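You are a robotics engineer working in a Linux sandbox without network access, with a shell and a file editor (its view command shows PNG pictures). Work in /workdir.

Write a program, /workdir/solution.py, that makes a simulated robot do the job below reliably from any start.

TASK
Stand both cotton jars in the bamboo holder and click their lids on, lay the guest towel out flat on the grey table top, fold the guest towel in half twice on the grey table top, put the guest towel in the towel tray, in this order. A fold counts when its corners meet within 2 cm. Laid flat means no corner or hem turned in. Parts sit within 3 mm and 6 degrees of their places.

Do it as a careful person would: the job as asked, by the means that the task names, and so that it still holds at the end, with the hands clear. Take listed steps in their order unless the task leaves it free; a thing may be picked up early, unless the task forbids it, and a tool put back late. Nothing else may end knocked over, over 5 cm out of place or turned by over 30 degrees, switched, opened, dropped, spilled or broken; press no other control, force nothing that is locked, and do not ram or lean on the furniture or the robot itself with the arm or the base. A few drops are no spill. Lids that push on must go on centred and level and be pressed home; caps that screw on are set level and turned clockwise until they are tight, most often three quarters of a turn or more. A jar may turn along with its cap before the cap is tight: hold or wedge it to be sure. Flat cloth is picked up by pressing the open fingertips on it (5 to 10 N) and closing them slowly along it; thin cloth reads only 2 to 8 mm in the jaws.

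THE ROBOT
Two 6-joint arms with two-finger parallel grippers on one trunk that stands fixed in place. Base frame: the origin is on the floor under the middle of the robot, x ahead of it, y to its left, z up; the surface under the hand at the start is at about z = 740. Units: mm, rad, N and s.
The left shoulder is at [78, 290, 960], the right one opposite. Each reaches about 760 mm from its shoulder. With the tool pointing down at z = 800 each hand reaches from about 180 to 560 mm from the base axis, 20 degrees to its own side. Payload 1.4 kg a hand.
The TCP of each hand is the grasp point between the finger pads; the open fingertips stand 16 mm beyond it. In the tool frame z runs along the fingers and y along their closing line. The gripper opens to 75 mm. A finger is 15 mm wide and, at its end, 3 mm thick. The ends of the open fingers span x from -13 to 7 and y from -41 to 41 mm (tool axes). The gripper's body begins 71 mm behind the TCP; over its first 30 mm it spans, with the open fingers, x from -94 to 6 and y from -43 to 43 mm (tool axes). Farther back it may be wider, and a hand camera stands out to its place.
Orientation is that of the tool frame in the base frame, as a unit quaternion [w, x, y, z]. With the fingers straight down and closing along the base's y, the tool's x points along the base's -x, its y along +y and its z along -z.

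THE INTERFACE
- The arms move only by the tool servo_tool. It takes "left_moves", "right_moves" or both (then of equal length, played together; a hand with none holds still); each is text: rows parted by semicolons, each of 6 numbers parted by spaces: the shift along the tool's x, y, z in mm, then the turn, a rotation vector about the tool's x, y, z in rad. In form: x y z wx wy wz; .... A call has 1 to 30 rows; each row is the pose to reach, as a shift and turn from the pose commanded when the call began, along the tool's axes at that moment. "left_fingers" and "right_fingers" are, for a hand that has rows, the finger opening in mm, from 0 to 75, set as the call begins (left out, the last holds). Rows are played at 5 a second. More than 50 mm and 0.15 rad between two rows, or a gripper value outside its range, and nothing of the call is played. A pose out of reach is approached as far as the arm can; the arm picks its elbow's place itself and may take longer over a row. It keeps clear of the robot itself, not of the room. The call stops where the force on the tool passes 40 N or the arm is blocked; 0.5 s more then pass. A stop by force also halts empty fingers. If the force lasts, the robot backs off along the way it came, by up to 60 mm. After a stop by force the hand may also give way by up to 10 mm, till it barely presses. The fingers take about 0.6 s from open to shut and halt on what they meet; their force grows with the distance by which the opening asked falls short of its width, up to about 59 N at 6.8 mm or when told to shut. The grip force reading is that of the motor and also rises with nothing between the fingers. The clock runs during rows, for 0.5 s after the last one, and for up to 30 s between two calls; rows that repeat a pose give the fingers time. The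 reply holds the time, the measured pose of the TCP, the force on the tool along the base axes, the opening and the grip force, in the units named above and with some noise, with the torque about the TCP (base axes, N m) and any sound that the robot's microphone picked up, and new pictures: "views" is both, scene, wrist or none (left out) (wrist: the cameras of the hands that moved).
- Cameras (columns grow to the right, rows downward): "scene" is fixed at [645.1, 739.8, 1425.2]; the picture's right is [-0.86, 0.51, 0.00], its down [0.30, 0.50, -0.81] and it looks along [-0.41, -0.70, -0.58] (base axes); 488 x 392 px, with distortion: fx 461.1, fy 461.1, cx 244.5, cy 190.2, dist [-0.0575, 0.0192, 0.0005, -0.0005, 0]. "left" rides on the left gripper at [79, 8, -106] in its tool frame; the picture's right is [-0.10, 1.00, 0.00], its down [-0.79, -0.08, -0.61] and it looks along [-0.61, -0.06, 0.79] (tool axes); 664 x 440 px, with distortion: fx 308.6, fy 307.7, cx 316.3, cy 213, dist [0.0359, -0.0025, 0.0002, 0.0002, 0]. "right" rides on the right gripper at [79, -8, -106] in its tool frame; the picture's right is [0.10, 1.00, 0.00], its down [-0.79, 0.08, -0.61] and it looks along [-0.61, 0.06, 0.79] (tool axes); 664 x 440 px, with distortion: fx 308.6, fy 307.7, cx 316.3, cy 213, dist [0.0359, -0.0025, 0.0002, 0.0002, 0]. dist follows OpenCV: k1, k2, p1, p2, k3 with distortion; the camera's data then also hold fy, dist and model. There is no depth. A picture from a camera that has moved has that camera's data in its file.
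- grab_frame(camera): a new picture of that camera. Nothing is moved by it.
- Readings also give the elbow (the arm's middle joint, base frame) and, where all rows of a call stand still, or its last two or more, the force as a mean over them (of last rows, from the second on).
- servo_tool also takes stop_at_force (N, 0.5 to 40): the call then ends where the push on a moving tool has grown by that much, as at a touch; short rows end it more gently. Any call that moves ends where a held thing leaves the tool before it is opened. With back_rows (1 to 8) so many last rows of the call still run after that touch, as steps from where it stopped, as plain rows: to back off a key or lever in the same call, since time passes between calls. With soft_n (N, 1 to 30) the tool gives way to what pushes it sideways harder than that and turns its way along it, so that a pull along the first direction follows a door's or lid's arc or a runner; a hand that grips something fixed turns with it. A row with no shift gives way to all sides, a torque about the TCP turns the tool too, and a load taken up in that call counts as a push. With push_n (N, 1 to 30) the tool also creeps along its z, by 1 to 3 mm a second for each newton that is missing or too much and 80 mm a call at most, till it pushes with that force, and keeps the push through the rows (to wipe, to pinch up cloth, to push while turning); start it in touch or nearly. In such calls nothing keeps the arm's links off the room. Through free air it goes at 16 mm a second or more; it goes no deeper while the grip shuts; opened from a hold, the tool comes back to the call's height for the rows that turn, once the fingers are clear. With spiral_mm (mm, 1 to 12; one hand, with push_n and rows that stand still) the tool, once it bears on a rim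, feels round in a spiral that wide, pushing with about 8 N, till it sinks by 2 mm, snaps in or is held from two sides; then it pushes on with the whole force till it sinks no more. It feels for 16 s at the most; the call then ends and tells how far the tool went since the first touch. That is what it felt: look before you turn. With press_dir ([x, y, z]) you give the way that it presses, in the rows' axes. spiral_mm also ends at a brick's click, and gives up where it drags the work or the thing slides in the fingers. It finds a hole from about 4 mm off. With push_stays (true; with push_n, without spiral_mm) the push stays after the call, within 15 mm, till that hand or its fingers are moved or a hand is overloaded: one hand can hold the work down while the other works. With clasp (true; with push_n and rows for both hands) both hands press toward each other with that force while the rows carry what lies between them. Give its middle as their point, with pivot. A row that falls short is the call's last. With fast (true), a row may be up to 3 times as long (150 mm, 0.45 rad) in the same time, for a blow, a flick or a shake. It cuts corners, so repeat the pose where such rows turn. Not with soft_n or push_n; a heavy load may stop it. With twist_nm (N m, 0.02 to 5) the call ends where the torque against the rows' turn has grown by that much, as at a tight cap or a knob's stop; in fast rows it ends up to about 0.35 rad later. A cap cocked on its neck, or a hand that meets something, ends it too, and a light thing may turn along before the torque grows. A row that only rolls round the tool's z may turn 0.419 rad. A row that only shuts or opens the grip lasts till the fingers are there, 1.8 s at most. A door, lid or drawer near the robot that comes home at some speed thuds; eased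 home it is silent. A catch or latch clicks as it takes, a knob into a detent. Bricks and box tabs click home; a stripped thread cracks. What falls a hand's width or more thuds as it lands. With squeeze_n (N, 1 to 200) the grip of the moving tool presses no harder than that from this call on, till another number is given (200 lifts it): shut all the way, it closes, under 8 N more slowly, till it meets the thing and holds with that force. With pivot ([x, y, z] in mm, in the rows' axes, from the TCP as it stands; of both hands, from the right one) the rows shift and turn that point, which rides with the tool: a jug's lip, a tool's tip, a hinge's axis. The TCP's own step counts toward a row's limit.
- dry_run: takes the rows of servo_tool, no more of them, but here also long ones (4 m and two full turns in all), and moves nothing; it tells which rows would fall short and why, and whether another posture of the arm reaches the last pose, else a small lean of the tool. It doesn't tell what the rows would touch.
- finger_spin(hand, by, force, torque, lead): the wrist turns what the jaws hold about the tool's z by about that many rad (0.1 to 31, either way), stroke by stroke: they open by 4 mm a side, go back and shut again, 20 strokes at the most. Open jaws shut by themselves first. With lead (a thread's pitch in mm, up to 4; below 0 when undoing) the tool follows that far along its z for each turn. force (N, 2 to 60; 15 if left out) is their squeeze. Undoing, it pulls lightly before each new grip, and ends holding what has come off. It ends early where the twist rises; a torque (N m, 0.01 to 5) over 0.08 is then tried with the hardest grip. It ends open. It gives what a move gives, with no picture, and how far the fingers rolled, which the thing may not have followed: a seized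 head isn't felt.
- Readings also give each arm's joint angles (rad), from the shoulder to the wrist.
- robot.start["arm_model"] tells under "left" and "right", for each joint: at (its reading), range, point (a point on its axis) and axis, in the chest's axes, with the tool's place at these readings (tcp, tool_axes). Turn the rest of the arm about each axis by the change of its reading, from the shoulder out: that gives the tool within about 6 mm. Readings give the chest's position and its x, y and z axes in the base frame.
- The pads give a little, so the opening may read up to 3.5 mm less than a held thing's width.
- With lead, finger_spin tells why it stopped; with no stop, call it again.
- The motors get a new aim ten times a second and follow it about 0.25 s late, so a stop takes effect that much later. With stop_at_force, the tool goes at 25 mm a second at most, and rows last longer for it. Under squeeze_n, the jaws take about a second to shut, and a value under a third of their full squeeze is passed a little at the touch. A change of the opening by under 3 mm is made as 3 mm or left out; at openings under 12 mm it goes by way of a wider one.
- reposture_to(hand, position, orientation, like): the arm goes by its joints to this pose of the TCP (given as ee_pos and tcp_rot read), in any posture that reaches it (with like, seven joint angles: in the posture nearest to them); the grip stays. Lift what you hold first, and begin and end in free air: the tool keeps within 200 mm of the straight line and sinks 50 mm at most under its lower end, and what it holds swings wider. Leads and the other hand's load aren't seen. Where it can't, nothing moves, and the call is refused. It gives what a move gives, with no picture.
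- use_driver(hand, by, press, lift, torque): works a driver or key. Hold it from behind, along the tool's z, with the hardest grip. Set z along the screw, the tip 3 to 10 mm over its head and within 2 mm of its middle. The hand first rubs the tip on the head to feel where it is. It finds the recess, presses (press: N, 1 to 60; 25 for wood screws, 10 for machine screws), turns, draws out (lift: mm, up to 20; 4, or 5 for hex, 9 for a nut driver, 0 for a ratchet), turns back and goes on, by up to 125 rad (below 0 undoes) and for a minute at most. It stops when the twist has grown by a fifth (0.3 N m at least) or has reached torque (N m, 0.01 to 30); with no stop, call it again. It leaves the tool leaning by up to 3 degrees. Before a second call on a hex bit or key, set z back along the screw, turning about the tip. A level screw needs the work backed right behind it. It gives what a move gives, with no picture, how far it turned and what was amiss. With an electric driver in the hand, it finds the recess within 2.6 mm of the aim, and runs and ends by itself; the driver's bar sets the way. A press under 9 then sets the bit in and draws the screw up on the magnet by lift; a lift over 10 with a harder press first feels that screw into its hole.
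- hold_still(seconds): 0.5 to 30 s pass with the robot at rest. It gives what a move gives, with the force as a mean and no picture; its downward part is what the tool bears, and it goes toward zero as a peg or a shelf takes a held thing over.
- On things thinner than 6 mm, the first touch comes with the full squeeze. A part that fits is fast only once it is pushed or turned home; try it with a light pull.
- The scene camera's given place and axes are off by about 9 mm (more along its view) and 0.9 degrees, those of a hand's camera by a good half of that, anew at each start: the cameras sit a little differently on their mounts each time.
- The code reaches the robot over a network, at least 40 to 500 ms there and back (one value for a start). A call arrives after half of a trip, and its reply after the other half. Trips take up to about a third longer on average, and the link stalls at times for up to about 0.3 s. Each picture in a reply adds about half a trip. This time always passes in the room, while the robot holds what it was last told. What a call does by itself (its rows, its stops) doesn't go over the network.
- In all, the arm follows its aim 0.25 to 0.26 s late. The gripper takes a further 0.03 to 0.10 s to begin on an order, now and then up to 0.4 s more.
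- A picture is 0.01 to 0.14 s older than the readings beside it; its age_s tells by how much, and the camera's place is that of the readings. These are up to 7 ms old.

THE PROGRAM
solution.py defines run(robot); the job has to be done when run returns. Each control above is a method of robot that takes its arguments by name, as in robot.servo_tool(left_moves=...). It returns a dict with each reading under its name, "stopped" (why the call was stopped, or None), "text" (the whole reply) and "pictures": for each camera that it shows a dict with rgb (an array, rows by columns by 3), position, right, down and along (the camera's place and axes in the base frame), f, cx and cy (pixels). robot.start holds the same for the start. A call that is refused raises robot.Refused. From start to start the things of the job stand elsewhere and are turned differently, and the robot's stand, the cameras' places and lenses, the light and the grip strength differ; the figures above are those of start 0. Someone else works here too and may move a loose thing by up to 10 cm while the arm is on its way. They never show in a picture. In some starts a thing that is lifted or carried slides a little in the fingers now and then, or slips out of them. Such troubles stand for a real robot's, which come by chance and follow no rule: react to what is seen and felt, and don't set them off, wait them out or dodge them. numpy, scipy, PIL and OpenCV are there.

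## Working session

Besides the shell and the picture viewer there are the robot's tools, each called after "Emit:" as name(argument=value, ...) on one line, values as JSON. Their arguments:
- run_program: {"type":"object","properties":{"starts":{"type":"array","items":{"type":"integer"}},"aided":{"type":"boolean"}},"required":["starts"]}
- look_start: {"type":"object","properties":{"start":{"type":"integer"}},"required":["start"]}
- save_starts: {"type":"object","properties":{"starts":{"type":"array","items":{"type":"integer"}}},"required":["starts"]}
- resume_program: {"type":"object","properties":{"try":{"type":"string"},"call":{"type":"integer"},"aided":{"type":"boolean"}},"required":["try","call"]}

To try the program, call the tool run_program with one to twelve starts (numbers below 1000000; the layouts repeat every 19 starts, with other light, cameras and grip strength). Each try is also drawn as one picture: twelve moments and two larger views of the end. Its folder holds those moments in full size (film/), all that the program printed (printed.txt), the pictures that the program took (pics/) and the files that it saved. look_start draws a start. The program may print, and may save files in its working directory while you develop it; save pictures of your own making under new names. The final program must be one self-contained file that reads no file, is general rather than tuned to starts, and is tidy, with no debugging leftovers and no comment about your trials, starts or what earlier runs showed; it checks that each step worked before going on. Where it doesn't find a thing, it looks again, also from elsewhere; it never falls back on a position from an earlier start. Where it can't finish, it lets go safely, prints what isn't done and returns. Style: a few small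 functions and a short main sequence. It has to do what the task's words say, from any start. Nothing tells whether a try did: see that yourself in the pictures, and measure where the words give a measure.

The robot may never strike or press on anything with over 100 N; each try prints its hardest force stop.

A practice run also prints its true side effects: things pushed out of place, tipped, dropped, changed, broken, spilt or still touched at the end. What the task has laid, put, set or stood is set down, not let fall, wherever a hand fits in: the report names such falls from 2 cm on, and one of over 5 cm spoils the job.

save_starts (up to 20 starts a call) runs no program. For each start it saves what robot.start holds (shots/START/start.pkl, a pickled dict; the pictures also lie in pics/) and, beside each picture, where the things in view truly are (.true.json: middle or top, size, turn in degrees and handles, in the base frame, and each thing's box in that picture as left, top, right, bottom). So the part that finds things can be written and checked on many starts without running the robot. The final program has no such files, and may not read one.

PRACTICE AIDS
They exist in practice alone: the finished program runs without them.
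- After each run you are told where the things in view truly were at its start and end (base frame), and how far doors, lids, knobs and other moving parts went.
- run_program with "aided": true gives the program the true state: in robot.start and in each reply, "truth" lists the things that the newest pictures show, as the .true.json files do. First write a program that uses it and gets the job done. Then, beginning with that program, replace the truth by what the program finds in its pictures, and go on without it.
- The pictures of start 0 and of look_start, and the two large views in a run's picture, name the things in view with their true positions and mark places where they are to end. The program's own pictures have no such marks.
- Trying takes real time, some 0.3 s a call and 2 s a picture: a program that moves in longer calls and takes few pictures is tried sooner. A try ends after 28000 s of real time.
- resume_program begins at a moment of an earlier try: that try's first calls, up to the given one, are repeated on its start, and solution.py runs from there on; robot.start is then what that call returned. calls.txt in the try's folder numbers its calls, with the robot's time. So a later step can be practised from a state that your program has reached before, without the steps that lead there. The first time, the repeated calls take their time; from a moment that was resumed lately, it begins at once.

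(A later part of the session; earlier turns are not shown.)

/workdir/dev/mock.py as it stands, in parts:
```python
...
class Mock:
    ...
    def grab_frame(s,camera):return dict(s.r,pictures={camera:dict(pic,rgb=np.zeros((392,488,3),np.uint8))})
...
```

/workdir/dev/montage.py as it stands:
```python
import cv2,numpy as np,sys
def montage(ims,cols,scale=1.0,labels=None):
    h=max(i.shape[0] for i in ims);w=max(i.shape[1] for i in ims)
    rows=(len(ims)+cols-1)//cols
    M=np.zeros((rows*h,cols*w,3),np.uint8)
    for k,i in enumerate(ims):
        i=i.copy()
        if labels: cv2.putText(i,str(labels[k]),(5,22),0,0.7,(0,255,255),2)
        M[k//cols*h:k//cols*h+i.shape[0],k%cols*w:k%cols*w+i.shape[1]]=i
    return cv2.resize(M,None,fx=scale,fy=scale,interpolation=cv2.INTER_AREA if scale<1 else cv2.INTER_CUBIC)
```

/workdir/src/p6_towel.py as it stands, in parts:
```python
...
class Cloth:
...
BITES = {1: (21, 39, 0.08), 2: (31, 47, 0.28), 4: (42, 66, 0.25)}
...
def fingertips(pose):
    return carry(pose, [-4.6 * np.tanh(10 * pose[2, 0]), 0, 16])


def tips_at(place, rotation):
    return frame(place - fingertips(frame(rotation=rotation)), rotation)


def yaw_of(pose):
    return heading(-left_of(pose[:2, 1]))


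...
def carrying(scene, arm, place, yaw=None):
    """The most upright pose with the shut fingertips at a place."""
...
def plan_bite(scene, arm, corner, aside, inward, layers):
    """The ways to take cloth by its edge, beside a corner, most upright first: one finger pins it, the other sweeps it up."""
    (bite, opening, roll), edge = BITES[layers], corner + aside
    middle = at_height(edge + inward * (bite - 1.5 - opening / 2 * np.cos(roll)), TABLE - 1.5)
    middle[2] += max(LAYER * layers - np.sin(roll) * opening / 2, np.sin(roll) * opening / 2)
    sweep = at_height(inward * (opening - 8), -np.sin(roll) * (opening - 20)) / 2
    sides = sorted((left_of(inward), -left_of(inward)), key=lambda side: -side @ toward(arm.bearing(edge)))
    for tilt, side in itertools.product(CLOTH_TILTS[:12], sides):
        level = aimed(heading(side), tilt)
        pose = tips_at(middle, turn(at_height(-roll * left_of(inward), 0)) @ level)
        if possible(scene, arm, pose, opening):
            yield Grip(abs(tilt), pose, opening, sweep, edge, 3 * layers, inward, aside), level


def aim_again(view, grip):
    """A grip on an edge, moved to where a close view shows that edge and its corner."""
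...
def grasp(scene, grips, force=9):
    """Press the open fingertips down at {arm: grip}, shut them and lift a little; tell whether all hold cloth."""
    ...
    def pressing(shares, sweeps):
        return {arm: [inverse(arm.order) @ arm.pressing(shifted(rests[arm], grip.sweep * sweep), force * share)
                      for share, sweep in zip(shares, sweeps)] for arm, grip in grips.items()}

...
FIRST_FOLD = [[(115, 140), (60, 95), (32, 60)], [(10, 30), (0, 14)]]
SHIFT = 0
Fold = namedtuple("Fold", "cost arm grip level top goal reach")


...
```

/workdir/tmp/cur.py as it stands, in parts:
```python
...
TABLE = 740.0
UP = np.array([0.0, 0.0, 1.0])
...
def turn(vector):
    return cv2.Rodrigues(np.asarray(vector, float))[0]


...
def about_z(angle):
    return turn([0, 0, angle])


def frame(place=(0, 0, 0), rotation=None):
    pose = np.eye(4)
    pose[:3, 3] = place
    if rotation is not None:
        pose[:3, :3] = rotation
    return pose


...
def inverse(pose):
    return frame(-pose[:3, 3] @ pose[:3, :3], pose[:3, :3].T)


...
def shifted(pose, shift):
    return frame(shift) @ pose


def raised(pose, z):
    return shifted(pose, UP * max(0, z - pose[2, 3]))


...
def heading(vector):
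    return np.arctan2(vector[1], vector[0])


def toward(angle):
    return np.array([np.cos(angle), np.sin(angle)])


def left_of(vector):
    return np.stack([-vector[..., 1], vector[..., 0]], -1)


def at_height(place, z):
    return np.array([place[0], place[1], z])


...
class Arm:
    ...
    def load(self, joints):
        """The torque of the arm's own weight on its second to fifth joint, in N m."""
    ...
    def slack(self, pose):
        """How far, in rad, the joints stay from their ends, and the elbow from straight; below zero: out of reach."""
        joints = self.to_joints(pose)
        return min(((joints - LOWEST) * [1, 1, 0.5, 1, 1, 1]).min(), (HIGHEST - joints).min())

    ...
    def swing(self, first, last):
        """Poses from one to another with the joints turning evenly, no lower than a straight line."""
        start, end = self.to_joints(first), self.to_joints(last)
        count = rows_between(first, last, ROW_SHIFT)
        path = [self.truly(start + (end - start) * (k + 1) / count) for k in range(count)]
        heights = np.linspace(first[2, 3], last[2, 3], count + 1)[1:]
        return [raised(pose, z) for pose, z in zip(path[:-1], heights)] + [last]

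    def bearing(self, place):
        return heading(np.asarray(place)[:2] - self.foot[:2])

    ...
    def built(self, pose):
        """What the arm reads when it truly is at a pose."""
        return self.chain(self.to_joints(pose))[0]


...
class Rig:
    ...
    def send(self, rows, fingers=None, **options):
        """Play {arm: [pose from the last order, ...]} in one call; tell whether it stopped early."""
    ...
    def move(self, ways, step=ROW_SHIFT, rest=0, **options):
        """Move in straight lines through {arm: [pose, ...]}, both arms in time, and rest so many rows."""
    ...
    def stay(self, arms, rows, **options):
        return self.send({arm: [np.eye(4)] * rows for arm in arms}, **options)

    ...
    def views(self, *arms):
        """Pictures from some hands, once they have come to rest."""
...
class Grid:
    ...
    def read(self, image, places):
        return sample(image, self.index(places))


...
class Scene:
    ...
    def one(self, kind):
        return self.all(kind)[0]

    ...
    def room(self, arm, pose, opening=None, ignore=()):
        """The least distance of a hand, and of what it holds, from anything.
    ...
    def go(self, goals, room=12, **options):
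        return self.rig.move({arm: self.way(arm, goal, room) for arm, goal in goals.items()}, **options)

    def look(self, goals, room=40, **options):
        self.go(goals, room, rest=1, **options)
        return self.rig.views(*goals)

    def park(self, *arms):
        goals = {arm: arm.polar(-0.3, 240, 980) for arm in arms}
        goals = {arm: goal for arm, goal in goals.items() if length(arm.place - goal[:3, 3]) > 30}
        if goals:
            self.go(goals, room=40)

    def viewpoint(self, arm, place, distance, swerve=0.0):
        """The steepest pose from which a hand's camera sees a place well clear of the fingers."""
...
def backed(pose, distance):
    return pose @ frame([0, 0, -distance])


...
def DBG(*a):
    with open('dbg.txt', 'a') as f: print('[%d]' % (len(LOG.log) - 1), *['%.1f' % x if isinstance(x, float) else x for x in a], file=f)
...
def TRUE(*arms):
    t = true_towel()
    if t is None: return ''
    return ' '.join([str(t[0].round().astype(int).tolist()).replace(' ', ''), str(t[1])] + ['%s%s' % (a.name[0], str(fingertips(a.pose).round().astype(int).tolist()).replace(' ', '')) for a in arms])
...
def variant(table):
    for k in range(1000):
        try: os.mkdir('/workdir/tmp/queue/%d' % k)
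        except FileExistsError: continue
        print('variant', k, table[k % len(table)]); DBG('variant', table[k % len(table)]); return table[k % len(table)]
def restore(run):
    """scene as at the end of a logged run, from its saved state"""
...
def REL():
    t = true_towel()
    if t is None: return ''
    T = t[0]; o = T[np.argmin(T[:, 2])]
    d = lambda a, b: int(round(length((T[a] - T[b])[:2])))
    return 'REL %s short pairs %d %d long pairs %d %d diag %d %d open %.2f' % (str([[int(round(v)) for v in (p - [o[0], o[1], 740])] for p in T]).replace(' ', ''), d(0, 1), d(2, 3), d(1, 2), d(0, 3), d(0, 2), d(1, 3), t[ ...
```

```bash
cd /workdir; cat dev/e19.py; echo ------; cat dev/e16.py; echo ------; cat dev/logwrap.py; cat dev/build.sh
```

```text
def side_look(scene, arm, place, tag):
    pose = scene.viewpoint(arm, at_height(place, TABLE), 300)
    if pose is not None:
        cv2.imwrite('snap_%03d_%s.png' % (len(LOG.log), tag), scene.look({arm: pose}, room=60, fingers=75)[0].picture['rgb'][..., ::-1])

def fold2(scene, strip, V):
    rig = scene.rig; arm = rig.arms[V['arm']]
    start, goal = strip[:2] if V['end'] == 0 else strip[1::-1]
    along = unit(goal - start); inward = left_of(along) * np.sign(left_of(along) @ (strip[2] - strip[0]))
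    grip, level = next(plan_bite(scene, arm, start, V['x'] * inward, along, 2))
    scene.park(rig.other(arm))
    if not grasp(scene, {arm: grip}): return
    yaws = {arm: yaw_of(level)}
    bring(scene, {arm: [at_height(start + V['x'] * inward + f * along, TABLE + h) for f, h in V['up']]}, yaws, step=18)
    goal = goal - V['slide'] * along
    for stage in V['down']:
        DBG("stage", arm.opening, TRUE(arm))
        view = rig.views(arm)[0]; cv2.imwrite('snap_%03d_s.png' % len(LOG.log), view.picture['rgb'][..., ::-1])
        g = corner_again(view, goal, 14); goal = goal if g is None else g
        bring(scene, {arm: [at_height(goal + V['x'] * inward - (s + V['short']) * along, TABLE + h) for s, h in stage]}, yaws, step=15)
    DBG("over", arm.opening, TRUE(arm), 'tilt %.0f' % np.degrees(np.arccos(-arm.pose[2, 2])))
    release(scene, arm, opening=34)
    return along, inward, goal

def run(robot):
    global SHIFT
    rig, scene = restore('036_start14')
    V = variant(VARIANTS); SHIFT = V['shift']; BITES[2] = V['bite']
    station = Station(np.array([430., -70]), toward(0))
    corners = np.array([[569., 129], [571, -277], [274, 141], [275, -278]])
    if not fold_once(scene, corners): return
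    DBG("FOLD1", REL())
    strip = np.array([[475., 131], [478, -277], [325, 131], [325, -277]])
    along, inward, goal = fold2(scene, strip, V)
    DBG("FOLD2", REL())
    scene.park(rig.arms[0]); side_look(scene, rig.arms[1], goal + 70 * inward - 60 * along, 'f2')
    arm = rig.arms[1]; BITES[4] = V['bite4']
    plan = plan_put_away(scene, goal, V['x4'] * inward, -along)
    if not grasp(scene, {arm: plan.grip}, 12): return
    rig.move({arm: plan.up}, step=20)
    DBG("hanging", arm.opening, TRUE(arm)); cv2.imwrite('snap_%03d_h.png' % len(LOG.log), rig.views(arm)[0].picture['rgb'][..., ::-1])
    rig.move({arm: arm.swing(plan.up[-1], plan.down[0])}, step=22, rest=4)
    rig.move({arm: plan.down}, step=15)
    DBG("down", arm.opening, TRUE(arm))
    release(scene, arm, opening=45)
    DBG("TRAY", REL())
    side_look(scene, arm, scene.one('tray').place, 'tr')
BASE = dict(arm=0, end=0, x=70, bite=(31, 47, 0.28), shift=-11, bite4=(42, 66, 0.25), x4=60, up=[(25, 100), (40, 230)], slide=85, short=22, down=[[(170, 190), (110, 140), (55, 85)], [(20, 50), (0, 24)]])
VARIANTS = [BASE]
------

def run(robot):
    global SCENE
    rig = Rig(robot)
    SCENE = scene = Scene(rig)
    scene.survey()
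    fill_holder(scene, JARS)
    fill_holder(scene, ("lid",))
    DBG("TOWEL")
    heap = scene.one("towel"); scene.things.remove(heap)
    station = find_station(scene)
    corners = lay_flat(scene, station, heap.place[:2])
    DBG("FLAT", TRUE())
    if not fold_once(scene, corners): return
    cloth = see_towel(scene, corners[:2].mean(0) - 70 * station.away, 8)
    DBG("FOLD1", REL())
    way = fold_again(scene, station, cloth)
    if way is None: return
    cloth = see_towel(scene, cloth.middle + 100 * way, 12)
    DBG("FOLD2", REL())
    put_away(scene, cloth, way)
    see_towel(scene, scene.one("tray").place[:2], 18)
    DBG("TRAY", REL())
    scene.park(*rig.arms)
------


# ---------------------------------------------------------------- DEV ONLY
import pickle, time, traceback, os, glob
np.set_printoptions(precision=1, suppress=True, linewidth=200)
def _load(folder):
    L = pickle.load(open(folder + '/log.pkl', 'rb'))
    return L
def _pics(folder, r):
    r = dict(r)
    if r.get('pictures'):
        r['pictures'] = {k: dict(v, rgb=cv2.imread('%s/pics/%s' % (folder, v['file']))[..., ::-1].copy()) for k, v in r['pictures'].items()}
    return r
class Logged:
    def __init__(s, robot, folder=None, upto=0):
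        s.robot = robot; s.log = []; s.n = 0; s.folder = folder; s.old = _load(folder)[:upto + 1] if folder else []
        s.Refused = robot.Refused if robot else ValueError; s.t0 = time.time()
        s.start = _pics(folder, s.old[0][2]) if folder else robot.start
        s.keep('start', {}, s.start)
    def keep(s, name, k, r):
        r = dict(r); s.last = r
        if r.get('pictures'):
            if len(s.log) < len(s.old): r['pictures'] = s.old[len(s.log)][2]['pictures']
            else:
                r['pictures'] = {c: dict({a: b for a, b in p.items() if a != 'rgb'}, sum=int(p['rgb'][::7, ::7].sum())) for c, p in r['pictures'].items()}
        s.log.append((name, k, r))
    def __getattr__(s, name):
        def call(**k):
            if len(s.log) < len(s.old): r = _pics(s.folder, s.old[len(s.log)][2])
            elif s.robot is None: raise KeyboardInterrupt
            else: r = getattr(s.robot, name)(**k)
            s.keep(name, k, r); return r
        return call
    def save(s): pickle.dump(s.log, open('log.pkl', 'wb'))
_run = run
def run(robot):
    global LOG
    LOG = Logged(robot, *RESUME)
    try: _run(LOG)
    except Exception as e: open('err.txt', 'w').write(traceback.format_exc()); print(repr(e)[:100], [f.name for f in traceback.extract_tb(e.__traceback__)][2:8])
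    finally: LOG.save(); 'SCENE' in globals() and save_state(); print('calls', len(LOG.log), 'clock', LOG.last.get('clock'), 'real %.0f' % (time.time() - LOG.t0))
RESUME = ()
def DBG(*a):
    with open('dbg.txt', 'a') as f: print('[%d]' % (len(LOG.log) - 1), *['%.1f' % x if isinstance(x, float) else x for x in a], file=f)
def NEWS():
    r = LOG.last
    return {k: r[k] for k in r if k not in LOG.start and k not in ('truth',) and 'mean force' not in k and 'joints allow' not in k and 'so far' not in k} or ''
def true_towel():
    """the towel's own corners, in the program's frame"""
    seen = dict(SEEN)
    for _, _, r in LOG.log:
        for t in r.get('truth') or []: seen[t['name']] = t
    if 'guest towel' not in seen or 'towel tray' not in seen or 'bamboo holder' not in seen: return None
    A = np.array([seen[n]['centre'][:2] for n in ('bamboo holder', 'towel tray')]); B = np.array([SCENE.one(k).place[:2] for k in ('holder', 'tray')])
    R = about_z(heading(B[1] - B[0]) - heading(A[1] - A[0]))
    return (np.array(seen['guest towel']['own_corners']) - np.r_[A.mean(0), 0]) @ R.T + np.r_[B.mean(0), 0], seen['guest towel']['lies_open']
def TRUE(*arms):
    t = true_towel()
    if t is None: return ''
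    return ' '.join([str(t[0].round().astype(int).tolist()).replace(' ', ''), str(t[1])] + ['%s%s' % (a.name[0], str(fingertips(a.pose).round().astype(int).tolist()).replace(' ', '')) for a in arms])
def SHOW(views, cloth):
    g = cloth.grid; tot = 0; w = 1e-6
    for v in views:
        im = []
        for c in range(3):
            x, s = v.from_above(v.picture['rgb'][..., c] / v.arm.white[c], g, TABLE + 2); im.append(x)
        tot = tot + np.dstack(im) * s[..., None] ** 8; w = w + s[..., None] ** 8
    im = np.ascontiguousarray(np.clip(tot / w * 210, 0, 255).astype(np.uint8)[..., ::-1])
    for p, h in zip(cloth.outline, cloth.hidden): im[tuple(g.index(p).round().astype(int).clip(0, len(im) - 1)[::-1])] = (255, 0, 255) if h else (0, 0, 0)
    im = np.ascontiguousarray(im.swapaxes(0, 1)[::-1, ::-1])
    px = lambda p: (len(im) - 1 - g.index(p)[::-1]).round().astype(int).tolist()
    for c in cloth.corners:
        cv2.line(im, px(c.place), px(c.place + 45 * c.inward), (0, 255, 255), 1); cv2.putText(im, '%.1f' % c.flaw, px(c.place - 25 * c.inward), 0, 0.4, (0, 0, 0))
    t = true_towel()
    if t:
        for k, p in enumerate(t[0]): cv2.circle(im, px(p), 2, (0, 0, 255), -1); cv2.putText(im, str(k), px(p + 6), 0, 0.4, (0, 0, 255))
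    cv2.imwrite('top_%03d.png' % (len(LOG.log) - 1), im)
    DBG('seen', len(views), 'views', TRUE())
def variant(table):
    for k in range(1000):
        try: os.mkdir('/workdir/tmp/queue/%d' % k)
        except FileExistsError: continue
        print('variant', k, table[k % len(table)]); DBG('variant', table[k % len(table)]); return table[k % len(table)]
def restore(run):
    """scene as at the end of a logged run, from its saved state"""
    global SCENE
    st = pickle.load(open('/workdir/runs/%s/state.pkl' % run, 'rb'))
    rig = Rig(LOG); SCENE = Scene(rig)
    for a, d in zip(rig.arms, st['arms']): a.errors, a.mount, a.white = d
    for k, p, s in st['things']: t = Thing(k, p); t.seat = s; SCENE.things.append(t)
    global SEEN; SEEN = st['truth']
    return rig, SCENE
SEEN = {}
def save_state(path='state.pkl'):
    seen = dict(SEEN)
    for _, _, r in LOG.log:
        for t in r.get('truth') or []: seen[t['name']] = t
    pickle.dump(dict(arms=[(a.errors, a.mount, a.white) for a in SCENE.rig.arms], things=[(t.kind, t.pose, t.seat) for t in SCENE.things], truth=seen), open(path, 'wb'))
def SNAP(tag, *arms):
    r = LOG.grab_frame(camera='scene')
    p = r['pictures']['scene']
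    cv2.imwrite('snap_%03d_%s.png' % (len(LOG.log) - 1, tag), p['rgb'][..., ::-1])
    DBG(tag, TRUE(*arms))
def REL():
    t = true_towel()
    if t is None: return ''
    T = t[0]; o = T[np.argmin(T[:, 2])]
    d = lambda a, b: int(round(length((T[a] - T[b])[:2])))
    return 'REL %s short pairs %d %d long pairs %d %d diag %d %d open %.2f' % (str([[int(round(v)) for v in (p - [o[0], o[1], 740])] for p in T]).replace(' ', ''), d(0, 1), d(2, 3), d(1, 2), d(0, 3), d(0, 2), d(1, 3), t[1])
#!/bin/bash
# usage: build.sh main.py [resume folder] [calls]
cd /workdir; cat src/p[1-6]_*.py $1 dev/logwrap.py > solution.py
if [ -n "$2" ]; then python3 -c "import sys;sys.path.insert(0,'dev');import lg;lg.link('/workdir/runs/$2')"; echo "RESUME = ('/workdir/runs/$2', $3)" >> solution.py; fi
python3 -c "import solution"
```

```bash
cd /workdir; sed -n 222,275p src/p6_towel.py; ls runs/041_start14 runs/040_start14; cat runs/041_start14/dbg.txt; echo; cat runs/040_start14/dbg.txt; cat dev/forces.py
```

```text
        grips = {view.arm: aim_again(view, grips[view.arm]) for view in rig.views(*grips)}
    rig.move({arm: [shifted(grip.pose, z * UP) for z in (12, 5, 0)] for arm, grip in grips.items()}, step=22)
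    rests = {arm: arm.reading for arm in grips}

    def pressing(shares, sweeps):
        return {arm: [inverse(arm.order) @ arm.pressing(shifted(rests[arm], grip.sweep * sweep), force * share)
                      for share, sweep in zip(shares, sweeps)] for arm, grip in grips.items()}

    rig.send(pressing((0.5, 1), (0, 0)))
    DBG("pressed", *["%s fz %.1f" % (fingertips(a.pose) - fingertips(g.pose), a.force[2]) for a, g in grips.items()], TRUE())
    rig.send(pressing([1] * 6, (0.5, 0.75, 1, 1, 1, 1)), fingers=0, squeeze_n=40)
    rig.move({arm: [shifted(grip.pose, grip.sweep + 25 * UP)] for arm, grip in grips.items()}, step=12)
    DBG("lifted", *["%s tilt %.0f op %.1f" % (a.name, np.degrees(np.arccos(-g.pose[2, 2])), a.opening) for a, g in grips.items()], TRUE(*grips))
    return all(holds(arm) for arm in grips)


def bring(scene, ways, yaws=None, step=30, **options):
    """Move the fingertips, with what they hold, in straight lines through {arm: [place, ...]}."""
    ways, poses = {arm: np.vstack([fingertips(arm.aim), way]) for arm, way in ways.items()}, {}
    pieces = int(max(length(np.diff(way, axis=0)).max() for way in ways.values()) / 110) + 1
    for arm, way in ways.items():
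        poses[arm] = [arm.aim]
        for place in np.linspace(way[:-1], way[1:], pieces + 1)[1:].swapaxes(0, 1).reshape(-1, 3):
            pose = carrying(scene, arm, place, yaws and yaws[arm])
            poses[arm].append(poses[arm][-1] if pose is None else pose)
            if pose is None: DBG("no pose", arm.name, place)
    if scene.rig.move({arm: way[1:] for arm, way in poses.items()}, step, **options):
        DBG("STOPPED", NEWS())
        scene.go({arm: way[-1] for arm, way in poses.items()}, step=step)


def release(scene, *arms, opening=30):
    scene.rig.stay(arms, 3, fingers=opening)
    scene.rig.move({arm: [shifted(arm.pose, 30 * UP), shifted(arm.pose, 75 * UP)] for arm in arms}, step=15)
    DBG("released", TRUE())


# ---------------------------------------------------------------- laying the towel out

Station = namedtuple("Station", "middle away")
GRIP_INSET = 13.0
# The hands' way when they lay the hanging towel down: how far from the station's middle, and how high.
LAY = np.array([(-215, 312), (-185, 278), (-70, 226), (20, 156), (90, 60), (124, 10)])


def station_points(station, across, deep):
    """A place by its distances to the left of the station's middle and away from the robot."""
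    return station.middle + np.multiply.outer(across, left_of(station.away)) + np.multiply.outer(deep, station.away)


def laying_way(station, arm, span):
    return np.c_[station_points(station, arm.side * span / 2, LAY[:, 0]), TABLE + LAY[:, 1]]


runs/040_start14:
calls.txt
dbg.txt
film
film.png
log.pkl
pics
printed.txt
snap_023_s.png
snap_025_s.png
solution.py
state.pkl

runs/041_start14:
calls.txt
dbg.txt
err.txt
film
film.png
log.pkl
pics
printed.txt
solution.py
state.pkl
[0] variant {'arm': 0, 'end': 0, 'x': 70, 'bite': (31, 47, 0.28), 'shift': -11, 'bite4': (42, 66, 0.25), 'x4': 60, 'up': [(25, 100), (40, 230)], 'slide': 85, 'short': 22, 'down': [[(170, 190), (110, 140), (55, 85)], [(20, 50), (0, 24)]]}
[2] aim left [ 1.1 -0. ] corner [274.  139.9]
[2] aim right [3. 2.] corner [ 277. -275.]
[4] pressed [ 2.1 -0.3  2.2] fz 5.9 [-1.1 -1.4  3.6] fz 14.7 [[273,141,747],[565,136,745],[568,-274,749],[274,-276,743]] 1.0
[6] lifted left tilt 5 op 2.5 right tilt 5 op 2.5 [[293,142,765],[566,136,745],[566,-276,747],[289,-274,761]] 0.98 l[292,127,763] r[291,-262,761]
[7] stage [[279,142,905],[474,137,745],[475,-272,747],[275,-277,902]] 0.68 l[276,127,903] r[275,-265,901]
[8] again left [465.8 133.2] (array([10.9, -1.4]), np.float64(1.6))
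[8] again right [ 467.4 -277.4] (array([13.5,  5.3]), np.float64(2.4))
[9] stage [[438,123,803],[470,137,745],[478,-272,748],[438,-282,802]] 0.51 l[437,109,800] r[438,-271,799]
[10] again left [476.7 131.8] (array([-6. ,  1.1]), np.float64(0.9))
[10] again right [ 480.9 -272.1] (array([-2., -2.]), np.float64(1.9))
[11] over [[461,123,757],[469,136,743],[486,-270,744],[469,-283,758]] 0.5 l[460,109,755] r[469,-271,755]
[13] released [[477,122,754],[469,137,744],[485,-273,748],[480,-281,755]] 0.5
[13] FOLD1 REL [[8,-15,14],[0,0,4],[15,-410,8],[10,-418,15]] short pairs 17 9 long pairs 410 403 diag 395 418 open 0.50
[16] aim left [ 3.7 -8. ] corner [471.3 139. ]
[18] pressed [-0.7  0.5  1.7] fz 9.5 [[477,122,754],[469,137,744],[485,-273,748],[480,-281,755]] 0.5
[20] lifted left tilt 16 op 25.4 [[476,126,754],[466,140,750],[484,-272,748],[478,-280,755]] 0.5 l[401,113,763]

[0] variant {'arm': 0, 'end': 0, 'x': 70, 'bite': (31, 47, 0.28), 'shift': -11, 'up': [(25, 100), (40, 230)], 'slide': 140, 'short': 22, 'down': [[(170, 190), (110, 140), (55, 85)], [(20, 50), (0, 24)]]}
[2] aim left [ 1.1 -0. ] corner [274.  139.9]
[2] aim right [3. 2.] corner [ 277. -275.]
[4] pressed [ 2.4 -0.   2.1] fz 6.9 [-1.1 -1.4  3.5] fz 15.2 [[274,141,747],[565,136,745],[568,-274,749],[274,-276,743]] 1.0
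[6] lifted left tilt 5 op 2.5 right tilt 5 op 2.5 [[291,130,772],[560,140,745],[565,-276,747],[290,-274,763]] 0.98 l[291,126,763] r[292,-262,762]
[7] stage [[279,131,911],[464,143,745],[474,-267,748],[274,-277,903]] 0.68 l[277,126,902] r[274,-266,902]
[8] again left [465.8 133.2] (array([-0. ,  4.6]), np.float64(1.3))
[8] again right [ 467.4 -277.4] (array([11.6,  9.6]), np.float64(2.2))
[9] stage [[427,118,808],[463,142,745],[475,-267,748],[436,-279,802]] 0.52 l[427,114,800] r[436,-267,799]
[10] again left [465.7 137.8] (array([-2. ,  0.6]), np.float64(1.4))
[10] again right [ 479.  -267.7] (array([-2.8, -2. ]), np.float64(2.2))
[11] over [[455,119,763],[464,143,745],[483,-265,743],[467,-279,759]] 0.52 l[455,115,754] r[467,-267,755]
[13] released [[472,127,750],[463,143,743],[484,-267,747],[479,-275,758]] 0.52
[13] FOLD1 REL [[9,-16,10],[0,0,3],[20,-410,7],[15,-418,18]] short pairs 18 9 long pairs 410 402 diag 394 418 open 0.52
[16] aim left [  1.2 -12. ] corner [473.7 143. ]
[18] pressed [-1.1  1.7  1.8] fz 10.5 [[472,127,750],[463,143,743],[484,-267,747],[479,-275,758]] 0.52
[20] lifted left tilt 16 op 4.2 [[467,119,775],[456,135,764],[483,-265,747],[478,-273,757]] 0.5 l[402,116,763]
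[21] stage 4.2 [[474,81,977],[469,89,976],[478,-181,747],[471,-189,757]] 0.35 l[406,90,968]
[22] again left [ 477. -137.] None
[23] stage 4.2 [[475,-59,833],[468,-54,836],[478,-181,747],[472,-189,757]] 0.31 l[407,-61,825]
[24] again left [ 477. -137.] None
[25] over 4.2 [[473,-123,775],[467,-116,784],[477,-187,747],[471,-194,757]] 0.29 l[407,-112,765] tilt 12
[27] released [[478,-131,755],[474,-124,762],[477,-186,747],[471,-193,757]] 0.3
[27] FOLD2 REL [[1,55,15],[-3,62,22],[0,0,7],[-6,-7,17]] short pairs 8 9 long pairs 62 62 diag 55 69 open 0.30
import sys,pickle,numpy as np
np.set_printoptions(precision=1,suppress=True,linewidth=200)
L=pickle.load(open('/workdir/runs/%s/log.pkl'%sys.argv[1],'rb'))
for i in range(int(sys.argv[2]),int(sys.argv[3])+1):
    n,k,r=L[i]
    print(i,{a:(b.count(';')+1 if 'moves' in a else b) for a,b in k.items()},r.get('stopped') and r['stopped'][:150])
    for h in('left','right'):
        if h+'_moves' in k:print('    ',h,r[h+'_ee_pos'],r[h+'_ft_force'],r[h+'_opening'],[x for x in r if 'stopped in' in x or 'reach' in x])
```

```bash
cd /workdir; sed -n 275,322p src/p6_towel.py; python3 dev/forces.py 041_start14 15 20; python3 dev/forces.py 040_start14 15 20; python3 - <<'E'
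import pickle
L=pickle.load(open('/workdir/runs/041_start14/log.pkl','rb'))
for i in (18,19):
    print(L[i][1]); print(L[i][2]['text'][:1500])
E
```

```text
def plan_hem(scene, ends, goals, away):
    """Grips for both hands near the ends of a hem, and their yaws to bring it to {arm: places}, facing a way."""
    along, grips, yaws = unit(ends[1] - ends[0]), {}, {}
    for arm, end in zip(scene.rig.arms, ends):
        for grip, level in itertools.islice(plan_bite(scene, arm, end, arm.side * GRIP_INSET * along, left_of(along), 1), 4):
            grips[arm], yaws[arm] = grip, yaw_of(level) + heading(away) - heading(left_of(along))
            if all(carrying(scene, arm, place, yaws[arm]) is not None for place in goals[arm]):
                break
        else:
            return None
    return grips, yaws


def find_station(scene):
    """Where on the table the towel can lie flat, with every step of the work in reach."""
    middles, options = Grid((400, -100), 400, 15).places.reshape(-1, 1, 2), []
    across, deep = (v.ravel() for v in np.meshgrid(np.linspace(-1, 1, 11) * LONG / 2, np.linspace(-1, 1, 9) * SHORT / 2))
    corners = np.array([1, -1, 1, -1]) * LONG / 2, np.array([1, 1, -1, -1]) * SHORT / 2
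    feet = np.array([arm.foot[:2] for arm in scene.rig.arms * 2])
    for yaw in np.radians(np.arange(-60, 41, 10)):
        area, held = (station_points(Station(middles, toward(yaw)), *places) for places in ((across, deep), corners))
        free = [scene.inside_table(area).min(1) - 5]
        for thing, keep in ((scene.one("tray"), 10), (scene.one("holder"), 25)):
            free.append(outside(thing.kind, carry(inverse(thing.pose), np.insert(area, 2, 0, -1))).min(1) - keep)
        near = [np.maximum(held[..., 0] - 245, -held[..., 1] - 520).min(1), (640 - length(held - feet).max(1)) / 4]
        cost = np.log(np.exp(-np.clip(free + near, -200, 200) / 15).sum(0))
        options += [(cost[k], Station(middles[k, 0].astype(float), toward(yaw)))
                    for k in np.argsort(cost + 99 * (np.min(free, 0) < -6))[:12] if np.min(free, 0)[k] >= -6]
    for cost, station in sorted(options, key=by_first):
        flat = station_points(station, *corners)
        ways = {arm: laying_way(station, arm, LONG - 2 * GRIP_INSET)[[0, -1]] for arm in scene.rig.arms}
        if (all(plan_hem(scene, flat[2:] + off * station.away, ways, station.away) for off in (-10, 20))
                and plan_first_fold(scene, flat) and plan_second_fold(scene, np.r_[flat[2:] + 155 * station.away, flat[2:]])):
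            DBG("station", -15 * cost, station.middle, np.degrees(heading(station.away)))
            return station
    raise Failed("there is no room on the table to lay the towel out")


def pinch_first(scene, choices):
    """Pinch the towel at the first of some {arm: place} that is in reach, pressing harder if it comes up empty."""
    for choice in choices:
        grips = {arm: plan_pinch(scene, arm, place) for arm, place in choice.items()}
        poses = {arm: grips[arm].pose if arm in grips else None for arm in scene.rig.arms}
        if max(grip.cost for grip in grips.values()) < np.inf:
            scene.park(*[arm for arm in poses if arm not in grips and not holds(arm)])
            if apart(poses) < 0:
                continue
15 {'left_moves': 15, 'left_fingers': 47} None
     left [415.2, 143.6, 850.8] [1.2, -0.2, -1.6] 46.6 []
16 {'views': 'wrist', 'left_moves': 1} None
     left [415.2, 143.6, 850.8] [1.3, -0.2, -1.0] 46.6 []
17 {'left_moves': 6} None
     left [410.6, 123.4, 764.9] [-3.4, 2.5, 7.5] 46.4 []
18 {'left_moves': 2} None
     left [410.4, 124.1, 764.2] [-1.3, 1.5, 9.5] 46.4 []
19 {'squeeze_n': 40, 'left_moves': 6, 'left_fingers': 0} stopped in row 4 (left hand): the force on the tool passed its limit at 40 N (the readings are from after the stop); the commanded pose is now the mea
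     left [410.0, 122.7, 761.6] [3.3, -0.7, 2.5] 25.6 ['stopped in row 4 (left hand)']
20 {'left_moves': 3} None
     left [410.2, 104.0, 780.8] [5.7, -1.0, -3.5] 25.4 []
15 {'left_moves': 15, 'left_fingers': 47} None
     left [414.3, 143.6, 850.9] [3.5, -0.5, -1.5] 46.6 []
16 {'views': 'wrist', 'left_moves': 1} None
     left [414.3, 143.6, 851.0] [2.7, -0.6, -0.8] 46.6 []
17 {'left_moves': 6} None
     left [412.4, 128.5, 764.8] [-2.9, 1.3, 6.2] 46.6 []
18 {'left_moves': 2} None
     left [412.4, 129.4, 764.1] [4.4, -0.7, 10.5] 46.4 []
19 {'squeeze_n': 40, 'left_moves': 6, 'left_fingers': 0} None
     left [406.5, 112.0, 761.5] [0.6, 3.7, 12.8] 8.4 []
20 {'left_moves': 3} None
     left [411.3, 107.1, 781.1] [2.6, 0.1, -1.1] 4.2 []
{'left_moves': '1.2184 2.1789 -0.0038 -0.0125 0.0037 0.0054; 2.2442 5.1975 1.8040 -0.0250 0.0050 0.0065'}
clock: 440.0
left_ee_pos: [410.4, 124.1, 764.2]
left_tcp_rot: [0.025, 0.001, 0.987, -0.161]
left_ft_force: [-1.3, 1.5, 9.5]
left_moment: [0.27, 0.0, -0.02]
left_opening: 46.4
left_finger_force: 0.1
left_joint angles: [0.309, 0.738, 0.0, 1.751, 0.504, 1.279, 0.328]
left_elbow: [248.0, 240.2, 1155.1]
right_ee_pos: [296.7, -373.4, 976.2]
right_tcp_rot: [0.003, 0.137, 0.99, -0.009]
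right_ft_force: [3.2, -0.5, 0.2]
right_moment: [-0.03, 0.01, 0.04]
right_opening: 29.4
right_finger_force: 0.0
right_joint angles: [-0.286, 0.066, 0.0, 1.772, 1.295, 1.588, -0.012]
right_elbow: [96.1, -311.0, 1222.9]
left joints allow a turn about the tool's z of: [2.443, -1.745]
chest position: [-0.1, -0.1, 959.9]
chest axes: [[1.0, 0.0, 0.0001], [0.0, 1.0, 0.0], [-0.0001, 0.0, 1.0]]
{'squeeze_n': 40, 'left_moves': '0.4490 -7.7558 5.2958 -0.0046 0.0013 0.0001; 0.5200 -12.0540 7.6676 -0.0049 0.0014 -0.0000; 0.5902 -16.3508 10.0407 -0.0051 0.0014 -0.0001; 0.5902 -16.3508 10.0407 -0.0051 0.0014 -0.0001; 0.5902 -16.3508 10.0407 -0.0051 0.0014 -0.0001; 0.5902 -16.3508 10.0407 -0.0051 0.0014 -0.0001', 'left_fingers': 0}
clock: 441.2
left_ee_pos: [410.0, 122.7, 761.6]
left_tcp_rot: [0.021, 0.0, 0.991, -0.134]
left_ft_force: [3.3, -0.7, 2.5]
left_moment: [0.08, 0.03, 0.01]
left_opening: 25.6
left_finger_force: 0.5
left_joint angles: [0.332, 0.756, 0.0, 1.719, 0.539, 1.332, 0.346]
left_elbow: [250.1, 235.1, 1152.1]
right_ee_pos: [296.9, -373.4, 976.1]
right_tcp_rot: [0.003, 0.137, 0.991, -0.009]
right_ft_force: [0.4, 0.8, -0.2]
right_moment: [0.0, -0.02, 0.0]
right_opening: 29.4
right_finger_force: 0.2
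right_joint angles: [-0.286, 0.066, 0.0, 1.772, 1.295, 1.588, -0.012]
right_elbow: [96.1, -311.0, 1222.9]
left joints allow a turn about the tool's z of: [2.443, -1.745]
chest position: [-0.0, -0.1, 959.9]
chest axes: [[1.0, 0.0, 0.0], [0.0, 1.0, 0.0], [0.0, 0.0, 1.0]]
stops so far: 1, the hardest at 40 N
stopped in row 4 (left hand): the force on the tool passed its limit at 40 N (the readings are from after the stop); the commanded pose is now the measured one
```

```bash
cd /workdir; python3 - <<'E'
import re
s=open('src/p6_towel.py').read()
s=s.replace("""    sweep = at_height(inward * (opening - 8), -np.sin(roll) * (opening - 20)) / 2
""","""    sweep = at_height(inward * (opening - 8), -np.sin(roll) * (opening - 20) * SINK) / 2
""")
s=s.replace("""    rig.send(pressing([1] * 6, (0.5, 0.75, 1, 1, 1, 1)), fingers=0, squeeze_n=40)
""","""    if rig.send(pressing([1] * 6, (0.5, 0.75, 1, 1, 1, 1)), fingers=0, squeeze_n=40):
        DBG("JAM", [a.opening for a in grips])
        rig.stay(grips, 5, fingers=0)
""")
s=s.replace("SHIFT = 0\n","SHIFT = 0\nSINK = 0.5\n")
open('src/p6_towel.py','w').write(s)
s=open('dev/e19.py').read()
s=s.replace("if not grasp(scene, {arm: grip}): return","if not grasp(scene, {arm: grip}, V['f2']): return")
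s=s.replace("if not grasp(scene, {arm: plan.grip}, 12): return","if not grasp(scene, {arm: plan.grip}, V['f4']): return")
s=s.replace("BASE = dict(arm=0,","BASE = dict(f2=6, f4=7, arm=0,").replace("bite=(31, 47, 0.28)","bite=(31, 45, 0.22)")
open('dev/e19.py','w').write(s)
E
rm -rf tmp/queue; mkdir tmp/queue; dev/build.sh dev/e19.py
```

```text
(no output)
```

Emit:
resume_program(try="036_start14", call=163, aided=true)

```text
start 14: the program ran to its end; ended at 506 s after 46 calls; force stops 0; side effects: none; picture: runs/042_start14/film.png
truly, at the start (base frame, mm): bamboo holder middle [449.0, 291.0, 750.0], turned 106.0 degrees; cotton bud jar middle [249.0, 228.0, 775.0], turned -94.0 degrees; cotton pad jar middle [694.0, 150.0, 775.0], turned 37.0 degrees; bamboo lid middle [290.0, 355.0, 754.0], turned 132.0 degrees; bamboo lid middle [275.0, 103.0, 754.0], turned 80.0 degrees; guest towel middle [484.0, -90.0, 759.0], its own corners [[427.0, -85.0, 743.0], [477.0, -197.0, 743.0], [632.0, -8.0, 743.0], [369.0, -44.0, 761.0]], 32% lying open; tray top [388.0, -475.0, 746.0], turned -90.0 degrees; towel tray middle [388.0, -475.0, 752.0], turned -90.0 degrees
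truly, at the end (base frame, mm): bamboo holder middle [449.0, 291.0, 750.0], turned 107.0 degrees; cotton bud jar middle [461.0, 250.0, 783.0], turned -80.0 degrees; cotton pad jar middle [436.0, 333.0, 783.0], turned 56.0 degrees; bamboo lid middle [461.0, 250.0, 826.0], turned 110.0 degrees; bamboo lid middle [436.0, 333.0, 826.0], turned 129.0 degrees; guest towel middle [393.0, -485.0, 764.0], its own corners [[289.0, -538.0, 751.0], [284.0, -518.0, 766.0], [422.0, -403.0, 749.0], [296.0, -533.0, 749.0]], 25% lying open; grey table top top [538.0, -100.0, 740.0], turned -90.0 degrees; tray top [388.0, -475.0, 746.0], turned -90.0 degrees; towel tray middle [388.0, -475.0, 752.0], turned -90.0 degrees; box of nitrile gloves middle [788.0, -600.0, 773.0], turned -84.0 degrees
variant 0 {'f2': 6, 'f4': 7, 'arm': 0, 'end': 0, 'x': 70, 'bite': (31, 45, 0.22), 'shift': -11, 'bite4': (42, 66, 0.25), 'x4': 60, 'up': [(25, 100), (40, 230)], 'slide': 85, 'short': 22, 'down': [[(170, 190), (110, 140), (55, 85)], [(20, 50), (0, 24)]]}
calls 47 clock 506.0 real 181
```

```bash
cd /workdir; cat runs/042_start14/dbg.txt | tail -n +14; cat dev/snaps.py; python3 dev/snaps.py 3 0.8 0,0,664,440 042_start14
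```

```text
[13] FOLD1 REL [[9,-15,10],[0,0,3],[20,-409,7],[15,-418,17]] short pairs 17 10 long pairs 409 403 diag 394 418 open 0.53
[16] aim left [  5.1 -12. ] corner [469.8 143. ]
[18] pressed [-1.4  2.8  2. ] fz 9.6 [[469,127,750],[460,142,743],[481,-267,747],[476,-276,757]] 0.53
[20] lifted left tilt 13 op 4.6 [[460,122,787],[444,141,751],[480,-264,747],[475,-273,756]] 0.5 l[398,116,764]
[21] stage 4.6 [[470,87,997],[449,124,962],[482,-169,747],[475,-176,756]] 0.33 l[407,90,968]
[22] again left [ 477.4 -192. ] (array([ 0.2, 14.6]), np.float64(2.1))
[23] stage 4.6 [[471,-89,856],[447,-62,817],[482,-170,747],[475,-176,756]] 0.27 l[409,-100,825]
[25] again left [ 477.5 -177.4] (array([ 5.4, -3.2]), np.float64(5.0))
[26] over 4.8 [[472,-145,801],[455,-120,773],[483,-187,747],[476,-193,757]] 0.26 l[412,-156,764] tilt 23
[28] released [[486,-193,755],[475,-189,763],[486,-182,743],[480,-189,749]] 0.27
[28] FOLD2 REL [[0,-11,15],[-11,-7,23],[0,0,3],[-6,-7,9]] short pairs 12 9 long pairs 13 7 diag 11 5 open 0.27
[33] aim right [-9.3 -6.5] corner [ 492.3 -187.1]
[35] pressed [ 0.3 -1.   1.2] fz 4.1 [[486,-192,755],[474,-188,765],[486,-182,744],[480,-189,750]] 0.27
[37] lifted right tilt 14 op 8.2 [[480,-159,779],[457,-160,809],[488,-180,747],[464,-170,757]] 0.26 r[432,-149,765]
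[38] hanging 7.1 [[465,6,1044],[436,7,1067],[364,7,794],[451,-5,1020]] 0.12 r[419,19,1015]
[42] down 7.3 [[300,-527,766],[300,-512,801],[412,-400,749],[290,-509,749]] 0.23 r[311,-484,758]
[44] released [[283,-535,751],[277,-515,766],[415,-400,749],[290,-530,749]] 0.25
[44] TRAY REL [[-133,-135,11],[-138,-115,26],[0,0,9],[-126,-130,9]] short pairs 21 181 long pairs 180 9 diag 190 19 open 0.25
import sys,glob,cv2;sys.path.insert(0,'/workdir/dev')
from montage import montage
cols,sc=int(sys.argv[1]),float(sys.argv[2]);ims=[];lab=[]
x0,y0,x1,y1=map(int,sys.argv[3].split(','))
for a in sys.argv[4:]:
    run,_,sel=a.partition('=')
    for d in sorted(glob.glob('/workdir/runs/'+run)):
        F=sorted(glob.glob(d+'/snap_*.png'))
        for f in (eval('F[%s]'%sel) if sel else F):
            ims.append(cv2.imread(f)[y0:y1,x0:x1]);lab.append(f.split('snap_')[-1][:-4])
cv2.imwrite('/workdir/tmp/v.png',montage(ims,cols,sc,lab))
```

View /workdir/tmp/v.png

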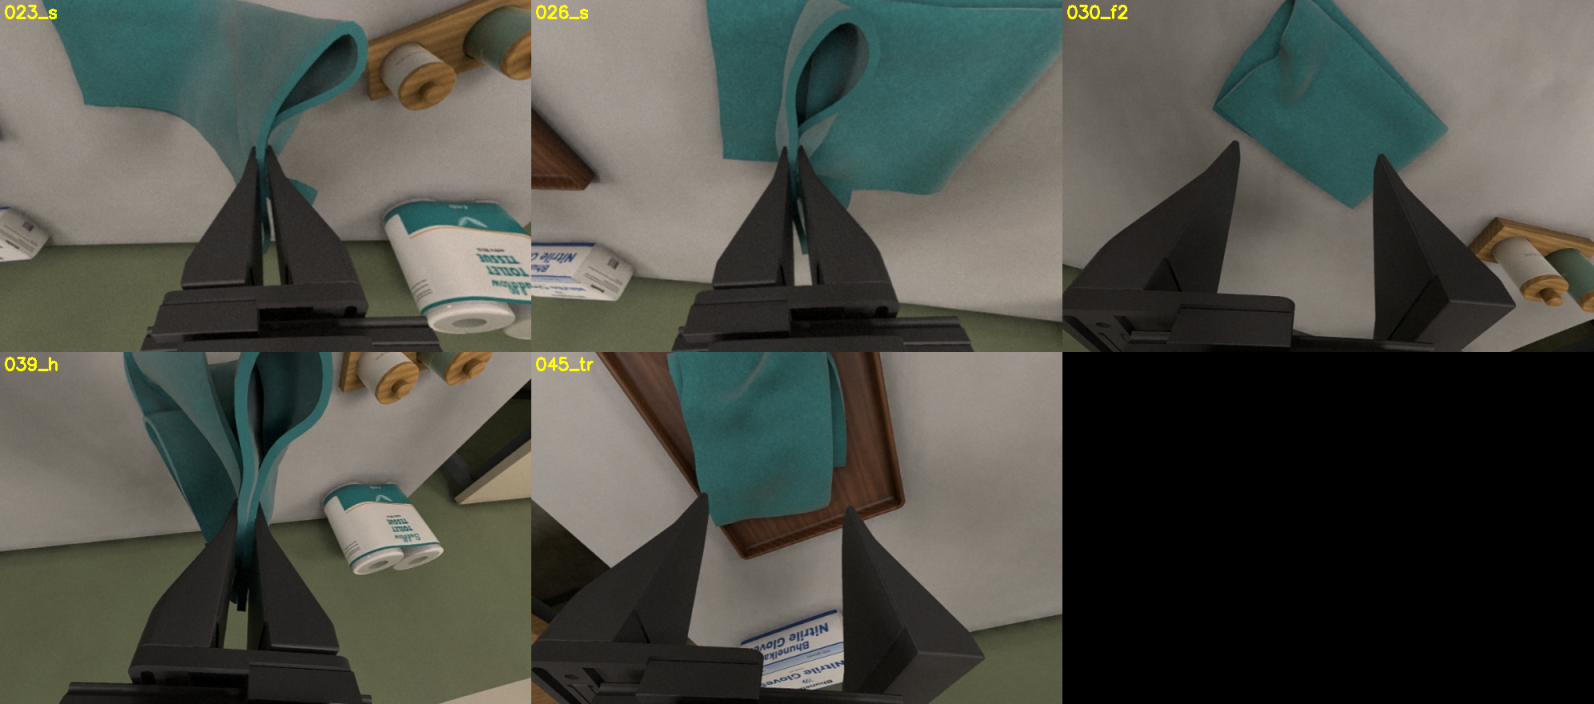

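```bash
cd /workdir; tail -n 22 runs/042_start14/calls.txt | cut -c1-150; python3 dev/forces.py 042_start14 33 38; cat dev/lg.py
```

```text
188 453.8 s servo_tool
189 456.0 s servo_tool
190 457.5 s servo_tool
191 459.3 s servo_tool
192 464.8 s servo_tool
193 468.6 s servo_tool
194 469.4 s servo_tool
195 471.9 s servo_tool
196 472.8 s servo_tool
197 474.8 s servo_tool
198 475.8 s servo_tool
199 477.7 s servo_tool
200 478.9 s servo_tool
201 483.4 s servo_tool
202 484.2 s servo_tool
203 491.0 s servo_tool
204 493.1 s servo_tool
205 498.6 s servo_tool
206 500.0 s servo_tool
207 501.9 s servo_tool
208 505.1 s servo_tool
209 506.0 s servo_tool
33 {'views': 'wrist', 'right_moves': 1} None
     right [431.3, -200.8, 850.8] [2.6, -0.3, 0.8] 65.1 []
34 {'right_moves': 6} None
     right [440.3, -183.8, 763.7] [-2.6, -0.8, 2.8] 65.1 []
35 {'right_moves': 2} None
     right [440.1, -184.4, 762.9] [-2.8, -1.0, 4.1] 65.1 []
36 {'squeeze_n': 40, 'right_moves': 6, 'right_fingers': 0} None
     right [437.7, -151.9, 762.6] [-2.9, -1.8, 8.3] 15.8 []
37 {'right_moves': 3} None
     right [439.4, -153.2, 780.1] [-0.5, -0.6, -2.3] 8.2 []
38 {'right_moves': 19} None
     right [427.5, 15.5, 1034.0] [7.9, 5.6, 4.5] 7.1 []
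import pickle,glob,os,cv2,numpy as np,sys
sys.path.insert(0,'/workdir/dev')
from montage import montage
def link(folder):
    """names the picture files in a log"""
    f=folder+'/log.pkl';L=pickle.load(open(f,'rb'));todo=[p for _,_,r in L for p in (r.get('pictures') or {}).values() if 'file' not in p]
    if todo:
        S={int(cv2.imread(g)[::7,::7].sum()):os.path.basename(g) for g in glob.glob(folder+'/pics/*.png')}
        for p in todo: p['file']=S.get(p['sum'])
        pickle.dump(L,open(f,'wb'))
    return L
def rgb(folder,p): return cv2.imread(folder+'/pics/'+p['file'])[...,::-1].copy()
if __name__=='__main__':
    cols=int(sys.argv[1]);sc=float(sys.argv[2]);ims=[];lab=[]
    for a in sys.argv[3:]:
        run,idx=a.split('=',1);F='/workdir/runs/'+run;L=link(F)
        P=[(i,c,p) for i,(_,_,r) in enumerate(L) for c,p in (r.get('pictures') or {}).items()]
        for i,c,p in P:
            if eval(idx or '1'): ims.append(rgb(F,p)[...,::-1]);lab.append('%s:%d%s'%(run.split('start')[-1],i,c[0]))
    cv2.imwrite('/workdir/tmp/v.png',montage(ims,cols,sc,lab))
```

```bash
cd /workdir; cat > dev/e20.py <<'E'
def snap(tag, arm):
    r = LOG.grab_frame(camera=arm.name)
    cv2.imwrite('snap_%03d_%s.png' % (len(LOG.log), tag), r['pictures'][arm.name]['rgb'][..., ::-1])

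def scoop_pose(level, pin, inward, rise, opening, most):
    roll = np.arcsin(min(rise / opening, np.sin(most)))
    middle = at_height(pin - inward * opening / 2 * np.cos(roll), TABLE - 1.5 + np.sin(roll) * opening / 2)
    return tips_at(middle, turn(at_height(-roll * left_of(inward), 0)) @ level)

def scoop(scene, arm, corner, aside, inward, V):
    rig = scene.rig
    BITES[4] = (V['bite'], V['ops'][0], np.arcsin(V['rise'] / V['ops'][0]))
    grip, level = next(plan_bite(scene, arm, corner, aside, inward, 4))
    scene.go({arm: raised(backed(grip.pose, 90), grip.pose[2, 3] + 90)}, room=80, fingers=grip.opening)
    grip = aim_again(rig.views(arm)[0], grip)
    poses = [scoop_pose(level, grip.edge + V['bite'] * inward, inward, V['rise'], w, V['most']) for w in V['ops']]
    rig.move({arm: [shifted(poses[0], z * UP) for z in (25, 12, 5, 0)]}, step=22)
    for _ in range(1):
        rest = arm.reading
        rig.send({arm: [inverse(arm.order) @ arm.pressing(rest, V['force'] * s) for s in (0.5, 1)]})
    dz = (fingertips(arm.pose) - fingertips(poses[0]))[2]
    DBG('pressed', fingertips(arm.pose) - fingertips(poses[0]), arm.force); snap('p', arm)
    for w, pose in zip(V['ops'][1:] + [0], poses[1:] + poses[-1:]):
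        rig.send({arm: [inverse(arm.order) @ arm.pressing(arm.built(shifted(pose, dz * UP)), V['force'])] * (1 if w else 3)}, fingers=w, squeeze_n=40)
        DBG('step', w, arm.opening, fingertips(arm.pose) - fingertips(pose), arm.force, rig.stopped); snap('w%d' % w, arm)
    return poses[-1], grip.edge - grip.aside

def run(robot):
    rig, scene = restore('036_start14')
    V = variant(VARIANTS)
    arm = rig.arms[1]; scene.park(rig.arms[0])
    corner, inward, side = np.array([486., -188]), np.array([0., 1]), np.array([-1., 0])
    held, corner = scoop(scene, arm, corner, V['x4'] * side, inward, V)
    def way(pose, inward):
        places = fingertips(pose) + np.c_[np.array(V['lift'])[:, :1] * inward, np.array(V['lift'])[:, 1]]
        return [tips_at(p, pose[:3, :3]) if low else carrying(scene, arm, p, yaw_of(pose)) for p, (_, _, low) in zip(places, V['lift'])]
    held = shifted(held, 4 * UP)
    up = way(held, inward)
    rig.move({arm: up[:2]}, step=15); DBG('lifted', arm.opening, TRUE(arm)); snap('l', arm)
    rig.move({arm: up[2:]}, step=20); DBG('hanging', arm.opening, TRUE(arm)); snap('h', arm)
    tray = scene.one('tray')
    lie = tray.pose[:2, 1] * np.sign(tray.pose[:2, 1] @ toward(arm.bearing(tray.place)))
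    change = frame(tray.place + 6 * UP, about_z(heading(lie) - heading(inward))) @ frame(-at_height(corner + 75 * side + 108 * inward, TABLE))
    down = way(change @ held, lie)[::-1]
    DBG('slack', [round(arm.slack(p), 2) for p in down], [round(scene.room(arm, p, 10, [tray])) for p in down])
    rig.move({arm: arm.swing(up[-1], down[0])}, step=22, rest=4)
    rig.move({arm: down}, step=15); DBG('down', arm.opening, TRUE(arm)); snap('d', arm)
    rig.stay([arm], 3, fingers=40); snap('o', arm)
    out = shifted(arm.pose, at_height(-25 * lie, 12))
    rig.move({arm: [out, shifted(out, at_height(-10 * lie, 25)), shifted(out, 90 * UP)]}, step=15)
    DBG("TRAY", REL())
    pose = scene.viewpoint(arm, tray.place, 300)
    scene.look({arm: pose}, room=60, fingers=75); snap('t', arm)
BASE = dict(x4=45, bite=52, ops=[70, 57, 44, 32, 22], rise=14, most=0.55, force=10,
            lift=[(0, 0, 1), (8, 35, 1), (40, 100, 1), (100, 175, 0), (145, 225, 0), (150, 270, 0)])
VARIANTS = [BASE]
E
rm -rf tmp/queue; mkdir tmp/queue; dev/build.sh dev/e20.py
```

```text
(no output)
```

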